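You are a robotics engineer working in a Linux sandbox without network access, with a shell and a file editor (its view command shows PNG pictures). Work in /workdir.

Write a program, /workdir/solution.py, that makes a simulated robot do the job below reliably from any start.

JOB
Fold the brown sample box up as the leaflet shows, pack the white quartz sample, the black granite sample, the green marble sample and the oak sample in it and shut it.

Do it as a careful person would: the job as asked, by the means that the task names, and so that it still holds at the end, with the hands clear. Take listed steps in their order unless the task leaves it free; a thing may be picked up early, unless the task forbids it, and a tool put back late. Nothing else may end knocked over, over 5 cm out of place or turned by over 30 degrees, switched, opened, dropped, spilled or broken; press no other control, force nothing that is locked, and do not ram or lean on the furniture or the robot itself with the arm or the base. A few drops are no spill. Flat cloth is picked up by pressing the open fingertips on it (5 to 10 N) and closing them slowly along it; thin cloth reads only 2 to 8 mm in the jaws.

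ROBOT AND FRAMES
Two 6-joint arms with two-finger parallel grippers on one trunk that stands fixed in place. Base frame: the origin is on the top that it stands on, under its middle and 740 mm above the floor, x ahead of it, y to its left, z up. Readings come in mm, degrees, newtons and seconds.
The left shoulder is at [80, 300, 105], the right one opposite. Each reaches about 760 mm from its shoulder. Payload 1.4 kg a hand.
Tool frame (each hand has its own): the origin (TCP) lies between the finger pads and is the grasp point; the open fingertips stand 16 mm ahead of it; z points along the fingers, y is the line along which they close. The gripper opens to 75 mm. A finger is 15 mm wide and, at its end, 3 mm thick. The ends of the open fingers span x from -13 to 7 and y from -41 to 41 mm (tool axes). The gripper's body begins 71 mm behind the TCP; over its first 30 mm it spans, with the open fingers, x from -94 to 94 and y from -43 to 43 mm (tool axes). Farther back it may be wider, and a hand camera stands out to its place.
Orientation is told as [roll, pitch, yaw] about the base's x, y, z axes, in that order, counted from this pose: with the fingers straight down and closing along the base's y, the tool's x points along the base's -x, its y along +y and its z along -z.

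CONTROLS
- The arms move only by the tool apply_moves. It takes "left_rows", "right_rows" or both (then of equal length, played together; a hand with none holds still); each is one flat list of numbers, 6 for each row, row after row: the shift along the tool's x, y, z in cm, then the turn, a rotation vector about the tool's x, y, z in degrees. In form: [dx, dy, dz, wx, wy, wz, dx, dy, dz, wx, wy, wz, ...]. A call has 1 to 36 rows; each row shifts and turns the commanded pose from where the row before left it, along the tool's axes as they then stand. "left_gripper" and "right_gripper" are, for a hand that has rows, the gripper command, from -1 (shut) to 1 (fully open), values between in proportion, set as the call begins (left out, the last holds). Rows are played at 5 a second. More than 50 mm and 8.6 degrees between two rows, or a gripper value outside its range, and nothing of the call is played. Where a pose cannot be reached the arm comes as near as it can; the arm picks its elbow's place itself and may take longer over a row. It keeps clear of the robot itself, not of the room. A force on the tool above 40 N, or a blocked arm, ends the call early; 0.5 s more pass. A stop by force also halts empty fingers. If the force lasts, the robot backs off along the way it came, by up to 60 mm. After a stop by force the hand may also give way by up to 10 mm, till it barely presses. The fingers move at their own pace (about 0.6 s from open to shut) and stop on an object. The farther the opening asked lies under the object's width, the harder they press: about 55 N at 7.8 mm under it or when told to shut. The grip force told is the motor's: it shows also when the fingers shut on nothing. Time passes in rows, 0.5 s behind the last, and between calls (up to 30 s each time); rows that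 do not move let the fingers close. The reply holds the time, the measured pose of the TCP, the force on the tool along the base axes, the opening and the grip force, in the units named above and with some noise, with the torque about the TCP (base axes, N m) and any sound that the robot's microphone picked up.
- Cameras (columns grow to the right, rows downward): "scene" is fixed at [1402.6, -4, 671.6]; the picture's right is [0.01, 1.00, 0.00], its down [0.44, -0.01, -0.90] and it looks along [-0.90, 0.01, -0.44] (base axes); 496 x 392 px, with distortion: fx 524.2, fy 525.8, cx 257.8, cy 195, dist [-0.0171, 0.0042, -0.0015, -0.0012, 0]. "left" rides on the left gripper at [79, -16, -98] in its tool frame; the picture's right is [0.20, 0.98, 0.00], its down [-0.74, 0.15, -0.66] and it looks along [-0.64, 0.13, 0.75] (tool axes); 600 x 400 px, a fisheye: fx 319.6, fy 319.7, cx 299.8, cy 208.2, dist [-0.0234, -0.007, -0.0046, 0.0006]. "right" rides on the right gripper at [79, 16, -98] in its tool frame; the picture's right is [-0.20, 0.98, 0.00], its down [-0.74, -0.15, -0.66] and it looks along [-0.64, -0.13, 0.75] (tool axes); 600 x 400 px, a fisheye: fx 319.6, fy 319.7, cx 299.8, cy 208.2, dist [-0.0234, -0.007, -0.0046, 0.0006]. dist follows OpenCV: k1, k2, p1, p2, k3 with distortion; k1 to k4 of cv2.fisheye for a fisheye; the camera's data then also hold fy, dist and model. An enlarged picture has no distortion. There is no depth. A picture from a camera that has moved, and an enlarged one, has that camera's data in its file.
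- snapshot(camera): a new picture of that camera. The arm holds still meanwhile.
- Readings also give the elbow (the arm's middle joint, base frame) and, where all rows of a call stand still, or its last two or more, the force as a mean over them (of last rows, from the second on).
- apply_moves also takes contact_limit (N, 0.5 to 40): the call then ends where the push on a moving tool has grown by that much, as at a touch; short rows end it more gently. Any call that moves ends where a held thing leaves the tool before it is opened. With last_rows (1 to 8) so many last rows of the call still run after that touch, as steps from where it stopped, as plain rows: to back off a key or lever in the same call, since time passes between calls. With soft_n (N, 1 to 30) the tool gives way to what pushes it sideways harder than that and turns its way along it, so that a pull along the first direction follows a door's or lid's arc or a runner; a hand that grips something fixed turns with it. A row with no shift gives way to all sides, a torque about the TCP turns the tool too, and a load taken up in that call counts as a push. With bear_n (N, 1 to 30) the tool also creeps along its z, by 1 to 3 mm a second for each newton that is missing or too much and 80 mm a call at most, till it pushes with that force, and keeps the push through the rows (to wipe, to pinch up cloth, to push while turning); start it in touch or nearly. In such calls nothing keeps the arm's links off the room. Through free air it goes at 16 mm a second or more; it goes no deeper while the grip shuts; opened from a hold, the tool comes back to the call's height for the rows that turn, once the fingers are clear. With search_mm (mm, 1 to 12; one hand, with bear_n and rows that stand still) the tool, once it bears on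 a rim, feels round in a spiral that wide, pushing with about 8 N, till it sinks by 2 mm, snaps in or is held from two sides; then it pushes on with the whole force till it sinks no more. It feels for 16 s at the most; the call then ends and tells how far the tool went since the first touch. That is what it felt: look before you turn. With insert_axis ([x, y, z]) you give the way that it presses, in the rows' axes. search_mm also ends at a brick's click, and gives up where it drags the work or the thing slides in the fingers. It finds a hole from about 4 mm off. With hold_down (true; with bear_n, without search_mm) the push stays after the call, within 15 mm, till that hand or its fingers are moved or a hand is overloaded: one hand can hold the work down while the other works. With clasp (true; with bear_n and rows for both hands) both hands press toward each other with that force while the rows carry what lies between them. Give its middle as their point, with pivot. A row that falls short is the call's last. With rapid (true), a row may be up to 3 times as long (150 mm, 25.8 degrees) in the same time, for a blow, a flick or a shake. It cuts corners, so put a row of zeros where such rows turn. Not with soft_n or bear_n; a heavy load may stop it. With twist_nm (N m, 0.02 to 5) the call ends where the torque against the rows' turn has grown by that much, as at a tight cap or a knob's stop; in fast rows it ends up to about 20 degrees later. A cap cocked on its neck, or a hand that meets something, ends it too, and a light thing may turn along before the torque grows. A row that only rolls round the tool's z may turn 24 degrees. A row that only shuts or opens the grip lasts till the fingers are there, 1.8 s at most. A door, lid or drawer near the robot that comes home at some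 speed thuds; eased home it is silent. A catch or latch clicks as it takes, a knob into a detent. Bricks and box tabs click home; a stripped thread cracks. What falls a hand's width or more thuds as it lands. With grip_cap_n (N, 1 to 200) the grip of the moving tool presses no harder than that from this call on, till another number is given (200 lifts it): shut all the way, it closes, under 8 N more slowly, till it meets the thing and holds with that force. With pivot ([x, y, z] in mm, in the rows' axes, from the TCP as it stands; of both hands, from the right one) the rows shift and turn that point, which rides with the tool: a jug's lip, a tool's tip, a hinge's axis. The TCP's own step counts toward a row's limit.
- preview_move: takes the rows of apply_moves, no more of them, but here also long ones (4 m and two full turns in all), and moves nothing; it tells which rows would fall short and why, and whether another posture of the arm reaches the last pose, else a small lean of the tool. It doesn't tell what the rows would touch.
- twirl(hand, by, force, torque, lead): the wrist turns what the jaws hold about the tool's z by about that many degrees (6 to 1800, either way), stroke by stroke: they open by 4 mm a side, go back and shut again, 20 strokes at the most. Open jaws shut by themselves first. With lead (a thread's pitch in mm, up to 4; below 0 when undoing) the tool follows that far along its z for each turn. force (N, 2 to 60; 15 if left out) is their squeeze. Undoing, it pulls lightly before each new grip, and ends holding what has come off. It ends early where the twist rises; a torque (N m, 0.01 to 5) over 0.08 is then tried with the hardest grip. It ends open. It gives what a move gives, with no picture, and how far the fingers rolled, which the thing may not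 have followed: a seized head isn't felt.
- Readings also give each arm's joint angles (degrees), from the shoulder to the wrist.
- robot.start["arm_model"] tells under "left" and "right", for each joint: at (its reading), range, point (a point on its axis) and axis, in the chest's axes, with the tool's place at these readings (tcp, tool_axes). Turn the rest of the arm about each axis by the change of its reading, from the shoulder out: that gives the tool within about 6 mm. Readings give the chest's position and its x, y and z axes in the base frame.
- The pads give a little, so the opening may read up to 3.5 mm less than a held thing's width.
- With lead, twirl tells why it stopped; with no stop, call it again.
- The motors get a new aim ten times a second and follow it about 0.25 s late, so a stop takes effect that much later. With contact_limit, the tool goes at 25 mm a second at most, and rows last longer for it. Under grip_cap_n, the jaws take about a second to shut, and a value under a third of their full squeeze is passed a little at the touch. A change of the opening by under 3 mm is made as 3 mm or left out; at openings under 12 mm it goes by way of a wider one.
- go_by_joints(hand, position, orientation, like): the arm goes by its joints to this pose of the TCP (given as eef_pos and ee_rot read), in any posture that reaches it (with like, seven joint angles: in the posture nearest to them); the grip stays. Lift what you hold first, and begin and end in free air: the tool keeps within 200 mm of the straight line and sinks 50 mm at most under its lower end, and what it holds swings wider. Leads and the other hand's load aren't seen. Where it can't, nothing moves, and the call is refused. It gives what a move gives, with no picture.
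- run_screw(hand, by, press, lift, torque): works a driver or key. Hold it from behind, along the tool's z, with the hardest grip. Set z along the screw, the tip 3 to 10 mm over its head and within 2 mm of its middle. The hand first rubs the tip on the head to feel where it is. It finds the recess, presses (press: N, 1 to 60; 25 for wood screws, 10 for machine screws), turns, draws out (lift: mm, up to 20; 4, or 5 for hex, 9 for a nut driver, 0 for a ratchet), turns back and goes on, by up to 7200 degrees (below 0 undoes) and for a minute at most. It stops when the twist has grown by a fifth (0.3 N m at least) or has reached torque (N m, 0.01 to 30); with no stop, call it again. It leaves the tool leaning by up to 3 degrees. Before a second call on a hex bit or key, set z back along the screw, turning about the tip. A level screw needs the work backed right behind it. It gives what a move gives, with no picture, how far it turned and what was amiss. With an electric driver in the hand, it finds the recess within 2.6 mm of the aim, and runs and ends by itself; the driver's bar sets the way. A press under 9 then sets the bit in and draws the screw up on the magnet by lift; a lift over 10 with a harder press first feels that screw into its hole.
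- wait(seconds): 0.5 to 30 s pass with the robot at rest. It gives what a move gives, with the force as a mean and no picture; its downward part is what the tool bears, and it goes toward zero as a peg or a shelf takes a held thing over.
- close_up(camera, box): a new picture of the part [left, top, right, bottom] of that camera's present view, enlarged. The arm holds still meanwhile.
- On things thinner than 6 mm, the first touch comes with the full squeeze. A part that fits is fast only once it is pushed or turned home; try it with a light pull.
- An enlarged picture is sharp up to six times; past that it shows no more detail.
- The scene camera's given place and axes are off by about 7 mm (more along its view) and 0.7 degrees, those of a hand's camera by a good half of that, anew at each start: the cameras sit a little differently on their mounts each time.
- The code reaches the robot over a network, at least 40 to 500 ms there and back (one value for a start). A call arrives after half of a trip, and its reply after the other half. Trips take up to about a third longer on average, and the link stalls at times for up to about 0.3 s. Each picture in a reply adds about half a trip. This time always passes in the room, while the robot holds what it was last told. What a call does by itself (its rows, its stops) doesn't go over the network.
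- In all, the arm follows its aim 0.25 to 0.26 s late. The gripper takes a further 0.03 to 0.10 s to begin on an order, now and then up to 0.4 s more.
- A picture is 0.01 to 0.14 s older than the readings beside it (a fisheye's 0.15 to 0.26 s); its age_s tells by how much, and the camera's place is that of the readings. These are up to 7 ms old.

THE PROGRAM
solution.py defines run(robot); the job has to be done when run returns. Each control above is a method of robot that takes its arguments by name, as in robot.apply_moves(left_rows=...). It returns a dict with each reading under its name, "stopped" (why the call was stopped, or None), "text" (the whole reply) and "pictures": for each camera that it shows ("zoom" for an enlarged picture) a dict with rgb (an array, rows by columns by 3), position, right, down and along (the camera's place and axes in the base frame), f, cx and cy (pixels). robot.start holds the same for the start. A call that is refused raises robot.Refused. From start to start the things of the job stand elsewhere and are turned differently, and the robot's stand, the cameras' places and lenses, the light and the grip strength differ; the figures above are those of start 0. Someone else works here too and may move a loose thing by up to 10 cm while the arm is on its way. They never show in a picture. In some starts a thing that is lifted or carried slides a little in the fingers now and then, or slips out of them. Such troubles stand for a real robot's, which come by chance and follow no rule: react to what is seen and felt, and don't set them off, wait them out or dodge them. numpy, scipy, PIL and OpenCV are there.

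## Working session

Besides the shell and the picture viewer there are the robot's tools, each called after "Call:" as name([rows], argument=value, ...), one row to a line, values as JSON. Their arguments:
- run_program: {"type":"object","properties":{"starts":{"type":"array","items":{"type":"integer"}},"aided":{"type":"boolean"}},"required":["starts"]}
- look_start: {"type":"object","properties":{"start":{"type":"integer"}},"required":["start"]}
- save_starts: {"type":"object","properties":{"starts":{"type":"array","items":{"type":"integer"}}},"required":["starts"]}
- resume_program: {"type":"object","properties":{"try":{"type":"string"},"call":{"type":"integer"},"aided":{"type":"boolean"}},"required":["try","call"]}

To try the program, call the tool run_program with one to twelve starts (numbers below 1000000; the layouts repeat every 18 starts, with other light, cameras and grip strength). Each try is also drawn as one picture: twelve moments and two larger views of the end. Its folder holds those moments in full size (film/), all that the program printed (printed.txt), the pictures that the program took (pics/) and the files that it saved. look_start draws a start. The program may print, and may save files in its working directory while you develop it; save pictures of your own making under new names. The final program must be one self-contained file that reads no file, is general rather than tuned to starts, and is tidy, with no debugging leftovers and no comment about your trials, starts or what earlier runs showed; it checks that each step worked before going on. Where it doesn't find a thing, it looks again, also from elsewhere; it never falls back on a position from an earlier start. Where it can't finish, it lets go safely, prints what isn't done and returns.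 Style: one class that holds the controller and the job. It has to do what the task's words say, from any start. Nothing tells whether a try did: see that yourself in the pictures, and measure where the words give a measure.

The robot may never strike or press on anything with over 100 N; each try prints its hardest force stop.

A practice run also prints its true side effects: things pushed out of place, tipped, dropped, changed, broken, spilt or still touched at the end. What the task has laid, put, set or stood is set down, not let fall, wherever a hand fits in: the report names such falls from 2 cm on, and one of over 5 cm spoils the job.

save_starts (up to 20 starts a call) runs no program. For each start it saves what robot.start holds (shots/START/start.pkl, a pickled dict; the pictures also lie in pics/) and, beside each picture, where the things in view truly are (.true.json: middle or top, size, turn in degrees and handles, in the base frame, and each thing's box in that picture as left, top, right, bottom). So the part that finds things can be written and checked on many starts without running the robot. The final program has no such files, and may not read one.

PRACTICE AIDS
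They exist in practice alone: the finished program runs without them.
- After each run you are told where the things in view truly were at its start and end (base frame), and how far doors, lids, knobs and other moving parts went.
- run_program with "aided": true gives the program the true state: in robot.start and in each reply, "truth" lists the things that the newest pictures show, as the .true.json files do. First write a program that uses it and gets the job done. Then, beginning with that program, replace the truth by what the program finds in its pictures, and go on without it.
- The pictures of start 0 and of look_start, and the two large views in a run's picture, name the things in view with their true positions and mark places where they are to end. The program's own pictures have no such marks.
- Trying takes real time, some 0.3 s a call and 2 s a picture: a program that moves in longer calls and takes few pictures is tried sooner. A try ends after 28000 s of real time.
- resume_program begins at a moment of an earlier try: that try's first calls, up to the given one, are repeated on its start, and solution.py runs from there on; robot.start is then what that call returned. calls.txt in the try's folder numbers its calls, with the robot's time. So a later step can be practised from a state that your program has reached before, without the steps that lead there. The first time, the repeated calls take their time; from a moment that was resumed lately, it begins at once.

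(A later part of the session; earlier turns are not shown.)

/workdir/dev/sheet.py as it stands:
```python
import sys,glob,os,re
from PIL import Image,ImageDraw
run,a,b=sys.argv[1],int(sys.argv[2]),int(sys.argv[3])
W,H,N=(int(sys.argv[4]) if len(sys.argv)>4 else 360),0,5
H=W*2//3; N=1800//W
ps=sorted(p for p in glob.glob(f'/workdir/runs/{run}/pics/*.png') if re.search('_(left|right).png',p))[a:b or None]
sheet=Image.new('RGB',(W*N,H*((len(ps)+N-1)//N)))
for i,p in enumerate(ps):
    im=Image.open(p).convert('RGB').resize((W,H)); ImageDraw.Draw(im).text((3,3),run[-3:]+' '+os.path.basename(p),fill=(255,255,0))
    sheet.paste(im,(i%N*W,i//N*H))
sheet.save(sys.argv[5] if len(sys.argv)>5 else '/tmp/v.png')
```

Call:
run_program(starts=[141,138,140,142,143,145,147,149], aided=false)

```text
start 141: the program ran to its end; ended at 1503 s after 599 calls; force stops 0; side effects: none; picture: runs/115_start141/film.png
truly, at the start (base frame, mm): brown sample box middle [192.0, -73.0, 2.0], turned 35.0 degrees; white quartz sample middle [429.0, 108.0, 14.0], turned -151.0 degrees; brown sample box inside top [191.0, -71.0, 3.0], turned 35.0 degrees; black granite sample middle [310.0, 146.0, 14.0], turned -151.0 degrees; green marble sample middle [361.0, 65.0, 14.0], turned -143.0 degrees; oak sample middle [377.0, 189.0, 14.0], turned -150.0 degrees; brown sample box inner wall middle [281.0, -200.0, 2.0], turned to 0.0 degrees (shut 90.0, open 0.0); blue sample tray middle [369.0, 127.0, 6.0], turned -147.0 degrees; brown sample box wall top middle [265.0, -178.0, 2.0], turned to -0.0 degrees (shut 90.0, open 0.0); brown sample box front wall middle [249.0, -155.0, 2.0], turned to -0.0 degrees (shut 90.0, open 0.0); brown sample box right front ear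 middle [333.0, -99.0, 2.0], turned to -0.0 degrees (shut 90.0, open 0.0); brown sample box left front ear middle [168.0, -214.0, 2.0], turned to -0.0 degrees (shut 90.0, open 0.0); brown sample box right lid wing middle [152.0, 143.0, 2.0], turned to 0.0 degrees (shut 90.0, open 0.0); brown sample box right back ear middle [217.0, 67.0, 2.0], turned to 0.0 degrees (shut 90.0, open 0.0); brown sample box right side middle [274.0, -15.0, 2.0], turned to -0.0 degrees (shut 90.0, open 0.0); red t-shirt middle [149.0, 531.0, 34.0], its own corners (two of the hem, then the upper outer ends) [[186.0, 537.0, 1.0], [137.0, 503.0, 1.0], [105.0, 442.0, 1.0], [154.0, 598.0, 1.0]], the middle of its top edge [121.0, 509.0, 60.0], 17% lying open
truly, at the end (base frame, mm): brown sample box middle [193.0, -17.0, 2.0], turned -161.0 degrees; white quartz sample middle [233.0, -39.0, 13.0], turned 109.0 degrees; brown sample box inside top [193.0, -18.0, 3.0], turned -161.0 degrees; black granite sample middle [178.0, -58.0, 13.0], turned 109.0 degrees; green marble sample middle [212.0, 19.0, 13.0], turned 19.0 degrees; oak sample middle [155.0, -2.0, 13.0], turned 19.0 degrees; red t-shirt middle [149.0, 531.0, 34.0], its own corners (two of the hem, then the upper outer ends) [[186.0, 537.0, 1.0], [137.0, 503.0, 1.0], [105.0, 442.0, 1.0], [154.0, 598.0, 1.0]], the middle of its top edge [121.0, 509.0, 60.0], 17% lying open; blue sample tray middle [369.0, 127.0, 6.0], turned -147.0 degrees; brown sample box back wall middle [218.0, -90.0, 26.0], turned to 87.3 degrees (shut 90.0, open 0.0); brown sample box wall top middle [169.0, 53.0, 50.0], turned to 85.6 degrees (shut 90.0, open 0.0); brown sample box front wall middle [168.0, 56.0, 26.0], turned to 89.4 degrees (shut 90.0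, open 0.0); brown sample box inner wall middle [170.0, 49.0, 26.0], turned to 93.6 degrees (shut 90.0, open 0.0); brown sample box lid flap middle [172.0, 45.0, 32.0], turned to 87.7 degrees (shut 90.0, open 0.0); brown sample box lid middle [195.0, -24.0, 51.0], turned to 91.8 degrees (shut 90.0, open 0.0); brown sample box right lid wing middle [128.0, -43.0, 32.0], turned to 97.0 degrees (shut 90.0, open 0.0); brown sample box right side middle [120.0, -42.0, 26.0], turned to 89.1 degrees (shut 90.0, open 0.0)
truly, parts that move: brown sample box inner wall turns from 90 (shut) to 0 (open) degrees: 0 at the start, -6.8 to 101.6 on the way, 93.6 at the end; brown sample box wall top turns from 90 (shut) to 0 (open) degrees: -0 at the start, -0 to 118.1 on the way, 85.6 at the end; brown sample box front wall turns from 90 (shut) to 0 (open) degrees: -0 at the start, -0.1 to 91.3 on the way, 89.4 at the end; brown sample box right front ear turns from 90 (shut) to 0 (open) degrees: -0 at the start, -4.2 to 159.3 on the way, 89.6 at the end; brown sample box left front ear turns from 90 (shut) to 0 (open) degrees: -0 at the start, -4.9 to 163.6 on the way, 89.6 at the end; brown sample box right lid wing turns from 90 (shut) to 0 (open) degrees: 0 at the start, 0 to 172 on the way, 97 at the end; brown sample box right back ear turns from 90 (shut) to 0 (open) degrees: 0 at the start, -4.2 to 172.1 on the way, 89.4 at the end; brown sample box right side turns from 90 (shut) to 0 (open) degrees: -0 at the start, -0 to 136.6 on the way, 89.1 at the end
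Trying to pack the oak sample: the oak sample is not in the hand.
Trying to pack the oak sample: the oak sample is not where it was.

start 138: the program ran to its end; ended at 1209 s after 525 calls; force stops 0; side effects: none; picture: runs/115_start138/film.png
truly, at the start (base frame, mm): brown sample box middle [172.0, -105.0, 2.0], turned 48.0 degrees; white quartz sample middle [232.0, 129.0, 14.0], turned 118.0 degrees; black granite sample middle [270.0, 248.0, 14.0], turned 118.0 degrees; green marble sample middle [189.0, 196.0, 14.0], turned 126.0 degrees; oak sample middle [313.0, 180.0, 14.0], turned 119.0 degrees; brown sample box inner wall middle [287.0, -210.0, 2.0], turned to -0.0 degrees (shut 90.0, open 0.0); brown sample box wall top middle [267.0, -192.0, 2.0], turned to -0.0 degrees (shut 90.0, open 0.0); blue sample tray middle [251.0, 188.0, 6.0], turned 122.0 degrees; brown sample box front wall middle [246.0, -173.0, 2.0], turned to -0.0 degrees (shut 90.0, open 0.0); brown sample box right front ear middle [315.0, -100.0, 2.0], turned to -0.0 degrees (shut 90.0, open 0.0); brown sample box left front ear middle [180.0, -249.0, 2.0], turned to -0.0 degrees (shut 90.0, open 0.0); brown sample box right side middle [239.0, -31.0, 2.0], turned to -0.0 degrees (shut 90.0, open 0.0); brown sample box left side middle [104.0, -180.0, 2.0], turned to -0.0 degrees (shut 90.0, open 0.0); brown sample box right back ear middle [165.0, 36.0, 2.0], turned to 0.0 degrees (shut 90.0, open 0.0); brown sample box right lid wing middle [85.0, 95.0, 2.0], turned to 0.0 degrees (shut 90.0, open 0.0); brown sample box back wall middle [97.0, -38.0, 2.0], turned to -0.0 degrees (shut 90.0, open 0.0)
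truly, at the end (base frame, mm): brown sample box middle [404.0, 68.0, 2.0], turned 141.0 degrees; blue sample tray middle [251.0, 190.0, 6.0], turned 123.0 degrees; red t-shirt middle [43.0, 567.0, 34.0], its own corners (two of the hem, then the upper outer ends) [[80.0, 572.0, 1.0], [31.0, 538.0, 1.0], [-1.0, 477.0, 1.0], [48.0, 633.0, 1.0]], the middle of its top edge [15.0, 545.0, 60.0], 17% lying open; brown sample box right side middle [344.0, 116.0, 26.0], turned to 89.2 degrees (shut 90.0, open 0.0); brown sample box right lid wing middle [347.0, 108.0, 31.0], turned to 96.7 degrees (shut 90.0, open 0.0); brown sample box wall top middle [450.0, 125.0, 50.0], turned to 81.9 degrees (shut 90.0, open 0.0); brown sample box front wall middle [452.0, 127.0, 26.0], turned to 89.5 degrees (shut 90.0, open 0.0); brown sample box lid flap middle [445.0, 118.0, 29.0], turned to 86.8 degrees (shut 90.0, open 0.0); brown sample box inner wall middle [448.0, 122.0, 27.0], turned to 97.1 degrees (shut 90.0, open 0.0); brown sample box lid middle [400.0, 62.0, 49.0], turned to 92.9 degrees (shut 90.0, open 0.0); brown sample box left front ear middle [487.0, 95.0, 26.0], turned to 89.6 degrees (shut 90.0, open 0.0); brown sample box left back ear middle [397.0, -21.0, 26.0], turned to 89.6 degrees (shut 90.0, open 0.0)
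truly, parts that move: brown sample box inner wall turns from 90 (shut) to 0 (open) degrees: -0 at the start, -7.8 to 102.2 on the way, 97.1 at the end; brown sample box wall top turns from 90 (shut) to 0 (open) degrees: -0 at the start, -0 to 128.8 on the way, 81.9 at the end; brown sample box front wall turns from 90 (shut) to 0 (open) degrees: -0 at the start, -0.1 to 91.7 on the way, 89.5 at the end; brown sample box right front ear turns from 90 (shut) to 0 (open) degrees: -0 at the start, -4.3 to 160.4 on the way, 89.6 at the end; brown sample box left front ear turns from 90 (shut) to 0 (open) degrees: -0 at the start, -3.5 to 161.9 on the way, 89.6 at the end; brown sample box right side turns from 90 (shut) to 0 (open) degrees: -0 at the start, -0 to 136.6 on the way, 89.2 at the end; brown sample box left side turns from 90 (shut) to 0 (open) degrees: -0 at the start, -0 to 136.2 on the way, 88.8 at the end; brown sample box right back ear turns from 90 (shut) to 0 (open) degrees: 0 at the start, -4.3 to 172.1 on the way, 89.6 at the end

start 140: the program ran to its end; ended at 1686 s after 603 calls; force stops 2, the hardest at 40 N; side effects: none; picture: runs/115_start140/film.png
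truly, at the start (base frame, mm): brown sample box middle [303.0, -185.0, 2.0], turned 10.0 degrees; white quartz sample middle [422.0, 214.0, 14.0], turned -1.0 degrees; brown sample box inside top [302.0, -183.0, 3.0], turned 10.0 degrees; black granite sample middle [507.0, 122.0, 14.0], turned -1.0 degrees; green marble sample middle [502.0, 218.0, 14.0], turned 7.0 degrees; oak sample middle [427.0, 118.0, 14.0], turned 0.0 degrees; brown sample box right front ear middle [419.0, -268.0, 2.0], turned to -0.0 degrees (shut 90.0, open 0.0); brown sample box wall top middle [325.0, -311.0, 2.0], turned to -0.0 degrees (shut 90.0, open 0.0); brown sample box front wall middle [320.0, -284.0, 2.0], turned to -0.0 degrees (shut 90.0, open 0.0); brown sample box inner wall middle [329.0, -338.0, 2.0], turned to -0.0 degrees (shut 90.0, open 0.0); blue sample tray middle [465.0, 168.0, 6.0], turned 3.0 degrees; brown sample box right side middle [402.0, -167.0, 2.0], turned to -0.0 degrees (shut 90.0, open 0.0); brown sample box left front ear middle [221.0, -303.0, 2.0], turned to -0.0 degrees (shut 90.0, open 0.0); brown sample box left side middle [203.0, -202.0, 2.0], turned to -0.0 degrees (shut 90.0, open 0.0); brown sample box right back ear middle [384.0, -69.0, 2.0], turned to 0.0 degrees (shut 90.0, open 0.0); brown sample box lid flap middle [253.0, 98.0, 2.0], turned to 0.0 degrees (shut 90.0, open 0.0)
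truly, at the end (base frame, mm): brown sample box middle [458.0, -81.0, 2.0], turned 149.0 degrees; brown sample box inside top [457.0, -83.0, 3.0], turned 149.0 degrees; red t-shirt middle [184.0, 496.0, 34.0], its own corners (two of the hem, then the upper outer ends) [[221.0, 501.0, 1.0], [173.0, 468.0, 1.0], [140.0, 406.0, 1.0], [189.0, 562.0, 1.0]], the middle of its top edge [157.0, 474.0, 60.0], 17% lying open; blue sample tray middle [465.0, 168.0, 6.0], turned 3.0 degrees; brown sample box back wall middle [418.0, -148.0, 26.0], turned to 87.4 degrees (shut 90.0, open 0.0); brown sample box right back ear middle [377.0, -119.0, 26.0], turned to 89.5 degrees (shut 90.0, open 0.0); brown sample box left back ear middle [463.0, -170.0, 26.0], turned to 89.4 degrees (shut 90.0, open 0.0); brown sample box lid middle [454.0, -87.0, 50.0], turned to 92.2 degrees (shut 90.0, open 0.0); brown sample box right lid wing middle [396.0, -49.0, 32.0], turned to 97.9 degrees (shut 90.0, open 0.0); brown sample box left lid wing middle [515.0, -120.0, 32.0], turned to 98.4 degrees (shut 90.0, open 0.0); brown sample box right side middle [392.0, -42.0, 26.0], turned to 89.1 degrees (shut 90.0, open 0.0)
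truly, parts that move: brown sample box right front ear turns from 90 (shut) to 0 (open) degrees: -0 at the start, -6.5 to 159 on the way, 89.6 at the end; brown sample box wall top turns from 90 (shut) to 0 (open) degrees: -0 at the start, -0 to 116.2 on the way, 83.7 at the end; brown sample box front wall turns from 90 (shut) to 0 (open) degrees: -0 at the start, -0.1 to 90.4 on the way, 89.4 at the end; brown sample box inner wall turns from 90 (shut) to 0 (open) degrees: -0 at the start, -9 to 106.8 on the way, 95.4 at the end; brown sample box right side turns from 90 (shut) to 0 (open) degrees: -0 at the start, -0 to 137.7 on the way, 89.1 at the end; brown sample box left front ear turns from 90 (shut) to 0 (open) degrees: -0 at the start, -2.8 to 160.1 on the way, 89.6 at the end; brown sample box left side turns from 90 (shut) to 0 (open) degrees: -0 at the start, -0 to 135.8 on the way, 89.3 at the end; brown sample box right back ear turns from 90 (shut) to 0 (open) degrees: 0 at the start, -6.5 to 172.1 on the way, 89.5 at the end
Trying to look: a sample is not to be seen.
Trying to fold the lid up: stopped in row 4 (left hand): the force on the tool passed its limit at 40 N (the readings are from after the stop); the commanded pose is now the measured one.
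Trying to fold the lid up: stopped in row 3 (left hand): the force on the tool passed its limit at 40 N (the readings are from after the stop); the commanded pose is now the measured one.

start 142: the program ran to its end; ended at 1561 s after 618 calls; force stops 0; side effects: none; picture: runs/115_start142/film.png
truly, at the start (base frame, mm): brown sample box middle [193.0, -126.0, 2.0], turned 29.0 degrees; white quartz sample middle [369.0, 214.0, 14.0], turned -85.0 degrees; brown sample box inside top [192.0, -125.0, 3.0], turned 29.0 degrees; black granite sample middle [286.0, 120.0, 14.0], turned -85.0 degrees; green marble sample middle [381.0, 135.0, 14.0], turned -77.0 degrees; oak sample middle [274.0, 199.0, 14.0], turned -84.0 degrees; brown sample box inner wall middle [269.0, -261.0, 2.0], turned to -0.0 degrees (shut 90.0, open 0.0); blue sample tray middle [328.0, 167.0, 6.0], turned -81.0 degrees; brown sample box right front ear middle [331.0, -166.0, 2.0], turned to -0.0 degrees (shut 90.0, open 0.0); brown sample box wall top middle [256.0, -238.0, 2.0], turned to -0.0 degrees (shut 90.0, open 0.0); brown sample box front wall middle [243.0, -214.0, 2.0], turned to -0.0 degrees (shut 90.0, open 0.0); brown sample box left front ear middle [156.0, -265.0, 2.0], turned to -0.0 degrees (shut 90.0, open 0.0); brown sample box right side middle [281.0, -77.0, 2.0], turned to -0.0 degrees (shut 90.0, open 0.0); brown sample box right lid wing middle [174.0, 92.0, 2.0], turned to 0.0 degrees (shut 90.0, open 0.0); brown sample box left side middle [105.0, -176.0, 2.0], turned to -0.0 degrees (shut 90.0, open 0.0); brown sample box right back ear middle [231.0, 11.0, 2.0], turned to 0.0 degrees (shut 90.0, open 0.0)
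truly, at the end (base frame, mm): brown sample box middle [231.0, -143.0, 2.0], turned 11.0 degrees; green marble sample middle [207.0, -183.0, 13.0], turned 9.0 degrees; brown sample box wall top middle [245.0, -215.0, 50.0], turned to 81.9 degrees (shut 90.0, open 0.0); brown sample box front wall middle [246.0, -218.0, 26.0], turned to 89.5 degrees (shut 90.0, open 0.0); brown sample box inner wall middle [244.0, -211.0, 27.0], turned to 97.2 degrees (shut 90.0, open 0.0); brown sample box lid flap middle [243.0, -207.0, 30.0], turned to 87.0 degrees (shut 90.0, open 0.0); brown sample box left front ear middle [198.0, -224.0, 26.0], turned to 89.6 degrees (shut 90.0, open 0.0); brown sample box right front ear middle [292.0, -206.0, 26.0], turned to 89.6 degrees (shut 90.0, open 0.0); red t-shirt middle [78.0, 531.0, 34.0], its own corners (two of the hem, then the upper outer ends) [[115.0, 537.0, 1.0], [67.0, 503.0, 1.0], [34.0, 442.0, 1.0], [83.0, 598.0, 1.0]], the middle of its top edge [51.0, 509.0, 60.0], 17% lying open; brown sample box lid middle [230.0, -136.0, 49.0], turned to 92.6 degrees (shut 90.0, open 0.0); blue sample tray middle [330.0, 168.0, 6.0], turned -81.0 degrees; brown sample box left lid wing middle [162.0, -152.0, 31.0], turned to 97.5 degrees (shut 90.0, open 0.0); brown sample box right lid wing middle [299.0, -126.0, 31.0], turned to 97.3 degrees (shut 90.0, open 0.0); brown sample box left side middle [156.0, -158.0, 26.0], turned to 89.2 degrees (shut 90.0, open 0.0); brown sample box right side middle [306.0, -128.0, 26.0], turned to 89.2 degrees (shut 90.0, open 0.0); brown sample box left back ear middle [168.0, -80.0, 26.0], turned to 89.5 degrees (shut 90.0, open 0.0)
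truly, parts that move: brown sample box inner wall turns from 90 (shut) to 0 (open) degrees: -0 at the start, -7.7 to 108.2 on the way, 97.2 at the end; brown sample box right front ear turns from 90 (shut) to 0 (open) degrees: -0 at the start, -3.1 to 160.7 on the way, 89.6 at the end; brown sample box wall top turns from 90 (shut) to 0 (open) degrees: -0 at the start, -0 to 99.9 on the way, 81.9 at the end; brown sample box front wall turns from 90 (shut) to 0 (open) degrees: -0 at the start, -0 to 91.4 on the way, 89.5 at the end; brown sample box left front ear turns from 90 (shut) to 0 (open) degrees: -0 at the start, -8.7 to 159.5 on the way, 89.6 at the end; brown sample box right side turns from 90 (shut) to 0 (open) degrees: -0 at the start, -0 to 136 on the way, 89.2 at the end; brown sample box right lid wing turns from 90 (shut) to 0 (open) degrees: 0 at the start, 0 to 172 on the way, 97.3 at the end; brown sample box left side turns from 90 (shut) to 0 (open) degrees: -0 at the start, -0 to 138.7 on the way, 89.2 at the end

start 143: the program ran to its end; ended at 1402 s after 508 calls; force stops 0; side effects: none; picture: runs/115_start143/film.png
truly, at the start (base frame, mm): brown sample box middle [259.0, -203.0, 2.0], turned 173.0 degrees; white quartz sample middle [432.0, 87.0, 14.0], turned 105.0 degrees; brown sample box inside top [259.0, -205.0, 3.0], turned 173.0 degrees; black granite sample middle [497.0, 194.0, 14.0], turned 105.0 degrees; green marble sample middle [406.0, 163.0, 14.0], turned 113.0 degrees; oak sample middle [523.0, 118.0, 14.0], turned 106.0 degrees; brown sample box left back ear middle [347.0, -315.0, 2.0], turned to 0.0 degrees (shut 90.0, open 0.0); brown sample box left side middle [359.0, -215.0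, 2.0], turned to -0.0 degrees (shut 90.0, open 0.0); brown sample box left lid wing middle [324.0, -412.0, 2.0], turned to 0.0 degrees (shut 90.0, open 0.0); brown sample box back wall middle [247.0, -303.0, 2.0], turned to -0.0 degrees (shut 90.0, open 0.0); blue sample tray middle [465.0, 140.0, 6.0], turned 109.0 degrees; brown sample box left front ear middle [371.0, -113.0, 2.0], turned to -0.0 degrees (shut 90.0, open 0.0); brown sample box lid middle [235.0, -398.0, 2.0], turned to 0.0 degrees (shut 90.0, open 0.0); red t-shirt middle [184.0, 425.0, 34.0], its own corners (two of the hem, then the upper outer ends) [[221.0, 431.0, 1.0], [173.0, 397.0, 1.0], [140.0, 336.0, 1.0], [189.0, 491.0, 1.0]], the middle of its top edge [157.0, 403.0, 60.0], 17% lying open; brown sample box front wall middle [271.0, -103.0, 2.0], turned to -0.0 degrees (shut 90.0, open 0.0); brown sample box right back ear middle [147.0, -290.0, 2.0], turned to 0.0 degrees (shut 90.0, open 0.0)
truly, at the end (base frame, mm): brown sample box middle [224.0, -158.0, 2.0], turned -2.0 degrees; green marble sample middle [194.0, -187.0, 13.0], turned 89.0 degrees; red t-shirt middle [184.0, 425.0, 34.0], its own corners (two of the hem, then the upper outer ends) [[221.0, 431.0, 1.0], [173.0, 397.0, 1.0], [140.0, 336.0, 1.0], [189.0, 491.0, 1.0]], the middle of its top edge [157.0, 403.0, 60.0], 17% lying open; brown sample box wall top middle [221.0, -232.0, 50.0], turned to 84.5 degrees (shut 90.0, open 0.0); brown sample box front wall middle [221.0, -235.0, 26.0], turned to 89.4 degrees (shut 90.0, open 0.0); brown sample box inner wall middle [221.0, -228.0, 26.0], turned to 94.6 degrees (shut 90.0, open 0.0); brown sample box lid flap middle [221.0, -223.0, 27.0], turned to 85.9 degrees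 (shut 90.0, open 0.0); brown sample box left front ear middle [173.0, -230.0, 26.0], turned to 89.6 degrees (shut 90.0, open 0.0); brown sample box lid middle [224.0, -151.0, 48.0], turned to 93.8 degrees (shut 90.0, open 0.0); brown sample box right side middle [300.0, -161.0, 26.0], turned to 90.8 degrees (shut 90.0, open 0.0); brown sample box right lid wing middle [293.0, -157.0, 30.0], turned to 97.6 degrees (shut 90.0, open 0.0); brown sample box left lid wing middle [154.0, -151.0, 30.0], turned to 97.6 degrees (shut 90.0, open 0.0); brown sample box left side middle [147.0, -155.0, 26.0], turned to 89.6 degrees (shut 90.0, open 0.0); brown sample box back wall middle [227.0, -81.0, 26.0], turned to 87.5 degrees (shut 90.0, open 0.0); brown sample box left back ear middle [177.0, -83.0, 26.0], turned to 89.4 degrees (shut 90.0, open 0.0); blue sample tray middle [465.0, 140.0, 6.0], turned 109.0 degrees
truly, parts that move: brown sample box left back ear turns from 90 (shut) to 0 (open) degrees: 0 at the start, -4.7 to 172 on the way, 89.4 at the end; brown sample box left side turns from 90 (shut) to 0 (open) degrees: -0 at the start, -0 to 136.8 on the way, 89.6 at the end; brown sample box left lid wing turns from 90 (shut) to 0 (open) degrees: 0 at the start, 0 to 172 on the way, 97.6 at the end; brown sample box back wall turns from 90 (shut) to 0 (open) degrees: -0 at the start, -1 to 89.6 on the way, 87.5 at the end; brown sample box left front ear turns from 90 (shut) to 0 (open) degrees: -0 at the start, -4.7 to 156.8 on the way, 89.6 at the end; brown sample box lid turns from 90 (shut) to 0 (open) degrees: 0 at the start, -4.1 to 93.8 on the way, 93.8 at the end; brown sample box front wall turns from 90 (shut) to 0 (open) degrees: -0 at the start,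 -0 to 91 on the way, 89.4 at the end; brown sample box right back ear turns from 90 (shut) to 0 (open) degrees: 0 at the start, -4.6 to 172.1 on the way, 93.4 at the end

start 145: the program ran to its end; ended at 1497 s after 618 calls; force stops 4, the hardest at 40 N; side effects: none; picture: runs/115_start145/film.png
truly, at the start (base frame, mm): brown sample box middle [280.0, -74.0, 2.0], turned 75.0 degrees; white quartz sample middle [493.0, 182.0, 14.0], turned -52.0 degrees; brown sample box inside top [279.0, -74.0, 3.0], turned 75.0 degrees; black granite sample middle [474.0, 59.0, 14.0], turned -52.0 degrees; green marble sample middle [546.0, 123.0, 14.0], turned -44.0 degrees; oak sample middle [421.0, 118.0, 14.0], turned -51.0 degrees; brown sample box left front ear middle [353.0, -198.0, 2.0], turned to -0.0 degrees (shut 90.0, open 0.0); brown sample box inner wall middle [430.0, -114.0, 2.0], turned to 0.0 degrees (shut 90.0, open 0.0); brown sample box left side middle [254.0, -172.0, 2.0], turned to -0.0 degrees (shut 90.0, open 0.0); brown sample box wall top middle [404.0, -107.0, 2.0], turned to -0.0 degrees (shut 90.0, open 0.0); blue sample tray middle [484.0, 120.0, 6.0], turned -48.0 degrees; brown sample box front wall middle [378.0, -100.0, 2.0], turned to -0.0 degrees (shut 90.0, open 0.0); red t-shirt middle [184.0, 496.0, 34.0], its own corners (two of the hem, then the upper outer ends) [[221.0, 501.0, 1.0], [173.0, 468.0, 1.0], [140.0, 406.0, 1.0], [189.0, 562.0, 1.0]], the middle of its top edge [157.0, 474.0, 60.0], 17% lying open; brown sample box left back ear middle [158.0, -146.0, 2.0], turned to 0.0 degrees (shut 90.0, open 0.0); brown sample box right side middle [306.0, 23.0, 2.0], turned to -0.0 degrees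 (shut 90.0, open 0.0); brown sample box right front ear middle [405.0, -4.0, 2.0], turned to -0.0 degrees (shut 90.0, open 0.0)
truly, at the end (base frame, mm): brown sample box middle [233.0, 105.0, 2.0], turned 170.0 degrees; brown sample box inside top [232.0, 103.0, 3.0], turned 170.0 degrees; red t-shirt middle [184.0, 496.0, 34.0], its own corners (two of the hem, then the upper outer ends) [[221.0, 501.0, 1.0], [173.0, 468.0, 1.0], [140.0, 406.0, 1.0], [189.0, 562.0, 1.0]], the middle of its top edge [157.0, 474.0, 60.0], 17% lying open; brown sample box wall top middle [245.0, 177.0, 50.0], turned to 85.6 degrees (shut 90.0, open 0.0); brown sample box front wall middle [246.0, 180.0, 26.0], turned to 89.4 degrees (shut 90.0, open 0.0); brown sample box inner wall middle [245.0, 173.0, 26.0], turned to 93.5 degrees (shut 90.0, open 0.0); brown sample box lid flap middle [244.0, 169.0, 29.0], turned to 86.7 degrees (shut 90.0, open 0.0); brown sample box left front ear middle [292.0, 169.0, 25.0], turned to 89.6 degrees (shut 90.0, open 0.0); brown sample box lid middle [231.0, 98.0, 49.0], turned to 92.9 degrees (shut 90.0, open 0.0); brown sample box right lid wing middle [163.0, 113.0, 31.0], turned to 96.5 degrees (shut 90.0, open 0.0); brown sample box right side middle [158.0, 118.0, 26.0], turned to 91.1 degrees (shut 90.0, open 0.0); brown sample box left lid wing middle [300.0, 88.0, 31.0], turned to 97.5 degrees (shut 90.0, open 0.0); brown sample box left side middle [308.0, 91.0, 26.0], turned to 90.2 degrees (shut 90.0, open 0.0); brown sample box back wall middle [219.0, 28.0, 26.0], turned to 87.4 degrees (shut 90.0, open 0.0); blue sample tray middle [484.0, 120.0, 6.0], turned -48.0 degrees
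truly, parts that move: brown sample box left front ear turns from 90 (shut) to 0 (open) degrees: -0 at the start, -3.5 to 159.8 on the way, 89.6 at the end; brown sample box inner wall turns from 90 (shut) to 0 (open) degrees: 0 at the start, -7.5 to 108.2 on the way, 93.5 at the end; brown sample box left side turns from 90 (shut) to 0 (open) degrees: -0 at the start, -0 to 136.2 on the way, 90.2 at the end; brown sample box wall top turns from 90 (shut) to 0 (open) degrees: -0 at the start, -0 to 117.8 on the way, 85.6 at the end; brown sample box front wall turns from 90 (shut) to 0 (open) degrees: -0 at the start, -0 to 91.3 on the way, 89.4 at the end; brown sample box left back ear turns from 90 (shut) to 0 (open) degrees: 0 at the start, -3.5 to 172.1 on the way, 91.1 at the end; brown sample box right side turns from 90 (shut) to 0 (open) degrees: -0 at the start, -0 to 137.4 on the way, 91.1 at the end; brown sample box right front ear turns from 90 (shut) to 0 (open) degrees: -0 at the start, -6 to 159.7 on the way, 89.6 at the end
Trying to fold the lid up: stopped in row 3 (right hand): the force on the tool passed its limit at 40 N (the readings are from after the stop); the commanded pose is now the measured one.
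Trying to fold the lid up: stopped in row 3 (right hand): the force on the tool passed its limit at 40 N (the readings are from after the stop); the commanded pose is now the measured one.
Trying to fold the lid up: stopped in row 3 (right hand): the force on the tool passed its limit at 40 N (the readings are from after the stop); the commanded pose is now the measured one.
Trying to fold the lid up: stopped in row 4 (right hand): the force on the tool passed its limit at 40 N (the readings are from after the stop); the commanded pose is now the measured one.

start 147: the program ran to its end; ended at 1315 s after 534 calls; force stops 0; side effects: none; picture: runs/115_start147/film.png
truly, at the start (base frame, mm): brown sample box middle [250.0, -185.0, 2.0], turned 131.0 degrees; white quartz sample middle [430.0, 1.0, 14.0], turned 41.0 degrees; brown sample box inside top [248.0, -186.0, 3.0], turned 131.0 degrees; black granite sample middle [555.0, -11.0, 14.0], turned 41.0 degrees; green marble sample middle [487.0, 57.0, 14.0], turned 49.0 degrees; oak sample middle [498.0, -67.0, 14.0], turned 42.0 degrees; brown sample box left side middle [316.0, -260.0, 2.0], turned to -0.0 degrees (shut 90.0, open 0.0); brown sample box left front ear middle [393.0, -193.0, 2.0], turned to -0.0 degrees (shut 90.0, open 0.0); brown sample box left back ear middle [241.0, -326.0, 2.0], turned to 0.0 degrees (shut 90.0, open 0.0); brown sample box front wall middle [325.0, -118.0, 2.0], turned to -0.0 degrees (shut 90.0, open 0.0); brown sample box wall top middle [346.0, -100.0, 2.0], turned to -0.0 degrees (shut 90.0, open 0.0); brown sample box inner wall middle [366.0, -82.0, 2.0], turned to 0.0 degrees (shut 90.0, open 0.0); brown sample box back wall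 middle [174.0, -251.0, 2.0], turned to -0.0 degrees (shut 90.0, open 0.0); red t-shirt middle [184.0, 425.0, 34.0], its own corners (two of the hem, then the upper outer ends) [[221.0, 431.0, 1.0], [173.0, 397.0, 1.0], [140.0, 336.0, 1.0], [189.0, 491.0, 1.0]], the middle of its top edge [157.0, 403.0, 60.0], 17% lying open; brown sample box left lid wing middle [159.0, -384.0, 2.0], turned to 0.0 degrees (shut 90.0, open 0.0); brown sample box right side middle [183.0, -109.0, 2.0], turned to -0.0 degrees (shut 90.0, open 0.0)
truly, at the end (base frame, mm): brown sample box middle [208.0, -137.0, 2.0], turned 0.0 degrees; green marble sample middle [176.0, -171.0, 13.0], turned 2.0 degrees; red t-shirt middle [184.0, 425.0, 34.0], its own corners (two of the hem, then the upper outer ends) [[221.0, 431.0, 1.0], [173.0, 397.0, 1.0], [140.0, 336.0, 1.0], [189.0, 491.0, 1.0]], the middle of its top edge [157.0, 403.0, 60.0], 17% lying open; brown sample box wall top middle [208.0, -211.0, 50.0], turned to 82.4 degrees (shut 90.0, open 0.0); brown sample box front wall middle [208.0, -214.0, 26.0], turned to 89.5 degrees (shut 90.0, open 0.0); brown sample box inner wall middle [208.0, -207.0, 27.0], turned to 96.6 degrees (shut 90.0, open 0.0); brown sample box lid flap middle [208.0, -202.0, 27.0], turned to 85.9 degrees (shut 90.0, open 0.0); brown sample box left front ear middle [160.0, -210.0, 26.0], turned to 89.6 degrees (shut 90.0, open 0.0); brown sample box lid middle [208.0, -130.0, 48.0], turned to 93.8 degrees (shut 90.0, open 0.0); brown sample box right side middle [285.0, -138.0, 26.0], turned to 90.4 degrees (shut 90.0, open 0.0); brown sample box right lid wing middle [278.0, -133.0, 30.0], turned to 97.3 degrees (shut 90.0, open 0.0); brown sample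 box left lid wing middle [139.0, -132.0, 30.0], turned to 96.7 degrees (shut 90.0, open 0.0); brown sample box left side middle [132.0, -137.0, 26.0], turned to 89.4 degrees (shut 90.0, open 0.0); brown sample box back wall middle [209.0, -60.0, 26.0], turned to 87.5 degrees (shut 90.0, open 0.0); brown sample box left back ear middle [159.0, -64.0, 26.0], turned to 89.6 degrees (shut 90.0, open 0.0)
truly, parts that move: brown sample box left side turns from 90 (shut) to 0 (open) degrees: -0 at the start, -0 to 136.6 on the way, 89.4 at the end; brown sample box left front ear turns from 90 (shut) to 0 (open) degrees: -0 at the start, -4.4 to 160.2 on the way, 89.6 at the end; brown sample box left back ear turns from 90 (shut) to 0 (open) degrees: 0 at the start, -4.3 to 172 on the way, 89.6 at the end; brown sample box front wall turns from 90 (shut) to 0 (open) degrees: -0 at the start, -0 to 90.1 on the way, 89.5 at the end; brown sample box wall top turns from 90 (shut) to 0 (open) degrees: -0 at the start, -0 to 115.6 on the way, 82.4 at the end; brown sample box inner wall turns from 90 (shut) to 0 (open) degrees: 0 at the start, -9.6 to 107 on the way, 96.6 at the end; brown sample box back wall turns from 90 (shut) to 0 (open) degrees: -0 at the start, -0.7 to 90.6 on the way, 87.5 at the end; brown sample box left lid wing turns from 90 (shut) to 0 (open) degrees: 0 at the start, -0.6 to 172 on the way, 96.7 at the end
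Trying to pack the oak sample: the oak sample is not in the hand.

start 149: the program ran to its end; ended at 1574 s after 555 calls; force stops 0; side effects: none; picture: runs/115_start149/film.png
truly, at the start (base frame, mm): brown sample box middle [244.0, 43.0, 2.0], turned -115.0 degrees; white quartz sample middle [189.0, -234.0, 14.0], turned 24.0 degrees; black granite sample middle [305.0, -282.0, 14.0], turned 24.0 degrees; green marble sample middle [260.0, -197.0, 14.0], turned 32.0 degrees; oak sample middle [234.0, -319.0, 14.0], turned 25.0 degrees; box leaflet middle [354.0, 428.0, 133.0], turned -85.0 degrees; blue sample tray middle [247.0, -258.0, 6.0], turned 28.0 degrees; brown sample box right lid wing middle [386.0, -124.0, 2.0], turned to 0.0 degrees (shut 90.0, open 0.0); brown sample box right back ear middle [292.0, -91.0, 2.0], turned to 0.0 degrees (shut 90.0, open 0.0); brown sample box lid flap middle [504.0, -79.0, 2.0], turned to 0.0 degrees (shut 90.0, open 0.0); brown sample box lid middle [422.0, -41.0, 2.0], turned to 0.0 degrees (shut 90.0, open 0.0); red t-shirt middle [670.0, -331.0, 34.0], its own corners (two of the hem, then the upper outer ends) [[648.0, -361.0, 1.0], [659.0, -303.0, 1.0], [638.0, -237.0, 1.0], [714.0, -381.0, 1.0]], the middle of its top edge [674.0, -296.0, 60.0], 17% lying open; brown sample box left front ear middle [194.0, 177.0, 2.0], turned to -0.0 degrees (shut 90.0, open 0.0); brown sample box back wall middle [335.0, 0.0, 2.0], turned to -0.0 degrees (shut 90.0, open 0.0); brown sample box right side middle [201.0, -48.0, 2.0], turned to -0.0 degrees (shut 90.0, open 0.0); brown sample box left side middle [287.0, 134.0, 2.0], turned to -0.0 degrees (shut 90.0, open 0.0)
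truly, at the end (base frame, mm): brown sample box middle [405.0, -111.0, 2.0], turned 42.0 degrees; brown sample box inside top [404.0, -110.0, 3.0], turned 42.0 degrees; green marble sample middle [402.0, -150.0, 13.0], turned 43.0 degrees; box leaflet middle [354.0, 428.0, 133.0], turned -85.0 degrees; blue sample tray middle [247.0, -258.0, 6.0], turned 28.0 degrees; brown sample box left side middle [347.0, -163.0, 26.0], turned to 89.0 degrees (shut 90.0, open 0.0); brown sample box left lid wing middle [350.0, -155.0, 34.0], turned to 97.7 degrees (shut 90.0, open 0.0); brown sample box left front ear middle [418.0, -198.0, 26.0], turned to 89.6 degrees (shut 90.0, open 0.0); brown sample box wall top middle [454.0, -166.0, 50.0], turned to 80.6 degrees (shut 90.0, open 0.0); brown sample box lid flap middle [448.0, -160.0, 35.0], turned to 88.6 degrees (shut 90.0, open 0.0); brown sample box front wall middle [456.0, -169.0, 26.0], turned to 89.5 degrees (shut 90.0, open 0.0); brown sample box inner wall middle [451.0, -163.0, 27.0], turned to 98.5 degrees (shut 90.0, open 0.0); brown sample box lid middle [400.0, -106.0, 52.0], turned to 90.6 degrees (shut 90.0, open 0.0); brown sample box left back ear middle [319.0, -90.0, 26.0], turned to 89.4 degrees (shut 90.0, open 0.0); brown sample box back wall middle [353.0, -53.0, 26.0], turned to 87.2 degrees (shut 90.0, open 0.0); brown sample box right lid wing middle [454.0, -62.0, 34.0], turned to 97.7 degrees (shut 90.0, open 0.0)
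truly, parts that move: brown sample box right lid wing turns from 90 (shut) to 0 (open) degrees: 0 at the start, 0 to 172 on the way, 97.7 at the end; brown sample box right back ear turns from 90 (shut) to 0 (open) degrees: 0 at the start, -3.8 to 172.1 on the way, 89.4 at the end; brown sample box lid flap turns from 90 (shut) to 0 (open) degrees: 0 at the start, -14.6 to 108.2 on the way, 88.6 at the end; brown sample box lid turns from 90 (shut) to 0 (open) degrees: 0 at the start, -2.5 to 90.6 on the way, 90.6 at the end; brown sample box left front ear turns from 90 (shut) to 0 (open) degrees: -0 at the start, -6.2 to 159.3 on the way, 89.6 at the end; brown sample box back wall turns from 90 (shut) to 0 (open) degrees: -0 at the start, -0.3 to 88 on the way, 87.2 at the end; brown sample box right side turns from 90 (shut) to 0 (open) degrees: -0 at the start, -0 to 136.3 on the way, 89.9 at the end; brown sample box left side turns from 90 (shut) to 0 (open) degrees: -0 at the start, -0 to 137.5 on the way, 89 at the end
```

```bash
cd /workdir; python3 dev/sheet.py 115_start145 -30 0 300 /tmp/v1.png; python3 dev/sheet.py 115_start140 -24 0 300 /tmp/v2.png; tail -110 runs/115_start145/calls.txt | awk '{printf "%s %s %s; ",$1,$2,substr($4,1,5)}'
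```

```text
509 1245.3 close; 510 1249.1 apply; 511 1249.2 close; 512 1249.8 snaps; 513 1252.6 apply; 514 1260.5 apply; 515 1261.3 apply; 516 1261.5 snaps; 517 1263.1 apply; 518 1264.3 apply; 519 1265.8 apply; 520 1268.0 apply; 521 1268.9 go_by; 522 1270.2 apply; 523 1271.8 apply; 524 1272.7 go_by; 525 1279.7 apply; 526 1279.8 snaps; 527 1280.5 close; 528 1290.1 apply; 529 1290.3 close; 530 1291.0 snaps; 531 1293.9 apply; 532 1298.4 apply; 533 1298.5 snaps; 534 1300.3 apply; 535 1301.5 apply; 536 1302.9 apply; 537 1305.2 apply; 538 1306.1 go_by; 539 1307.5 apply; 540 1309.1 apply; 541 1310.0 go_by; 542 1313.7 apply; 543 1313.9 snaps; 544 1314.7 close; 545 1331.5 apply; 546 1331.7 close; 547 1332.5 snaps; 548 1335.6 apply; 549 1342.3 apply; 550 1342.4 snaps; 551 1344.2 apply; 552 1345.6 apply; 553 1347.0 apply; 554 1349.3 apply; 555 1350.2 go_by; 556 1351.5 apply; 557 1353.1 apply; 558 1354.0 go_by; 559 1361.1 apply; 560 1361.2 snaps; 561 1362.0 close; 562 1373.6 apply; 563 1373.7 close; 564 1374.5 snaps; 565 1376.6 apply; 566 1378.0 apply; 567 1379.5 apply; 568 1381.0 apply; 569 1382.3 apply; 570 1383.3 apply; 571 1389.2 apply; 572 1389.4 snaps; 573 1390.2 close; 574 1397.7 apply; 575 1397.9 close; 576 1398.7 snaps; 577 1401.6 apply; 578 1406.3 apply; 579 1406.5 snaps; 580 1408.2 apply; 581 1412.7 apply; 582 1415.8 apply; 583 1418.4 wait; 584 1422.1 apply; 585 1425.6 apply; 586 1427.0 apply; 587 1429.3 apply; 588 1429.4 snaps; 589 1430.1 close; 590 1440.6 apply; 591 1440.7 close; 592 1441.4 snaps; 593 1443.5 apply; 594 1444.9 apply; 595 1446.6 apply; 596 1449.2 apply; 597 1450.7 apply; 598 1451.8 apply; 599 1453.7 apply; 600 1453.8 snaps; 601 1454.6 close; 602 1459.4 apply; 603 1459.6 close; 604 1460.3 snaps; 605 1465.6 apply; 606 1469.3 apply; 607 1469.4 snaps; 608 1471.2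 apply; 609 1473.5 apply; 610 1475.1 apply; 611 1476.6 apply; 612 1477.7 apply; 613 1481.1 apply; 614 1482.2 apply; 615 1488.4 apply; 616 1488.5 snaps; 617 1489.3 close; 618 1497.2 apply; 
```

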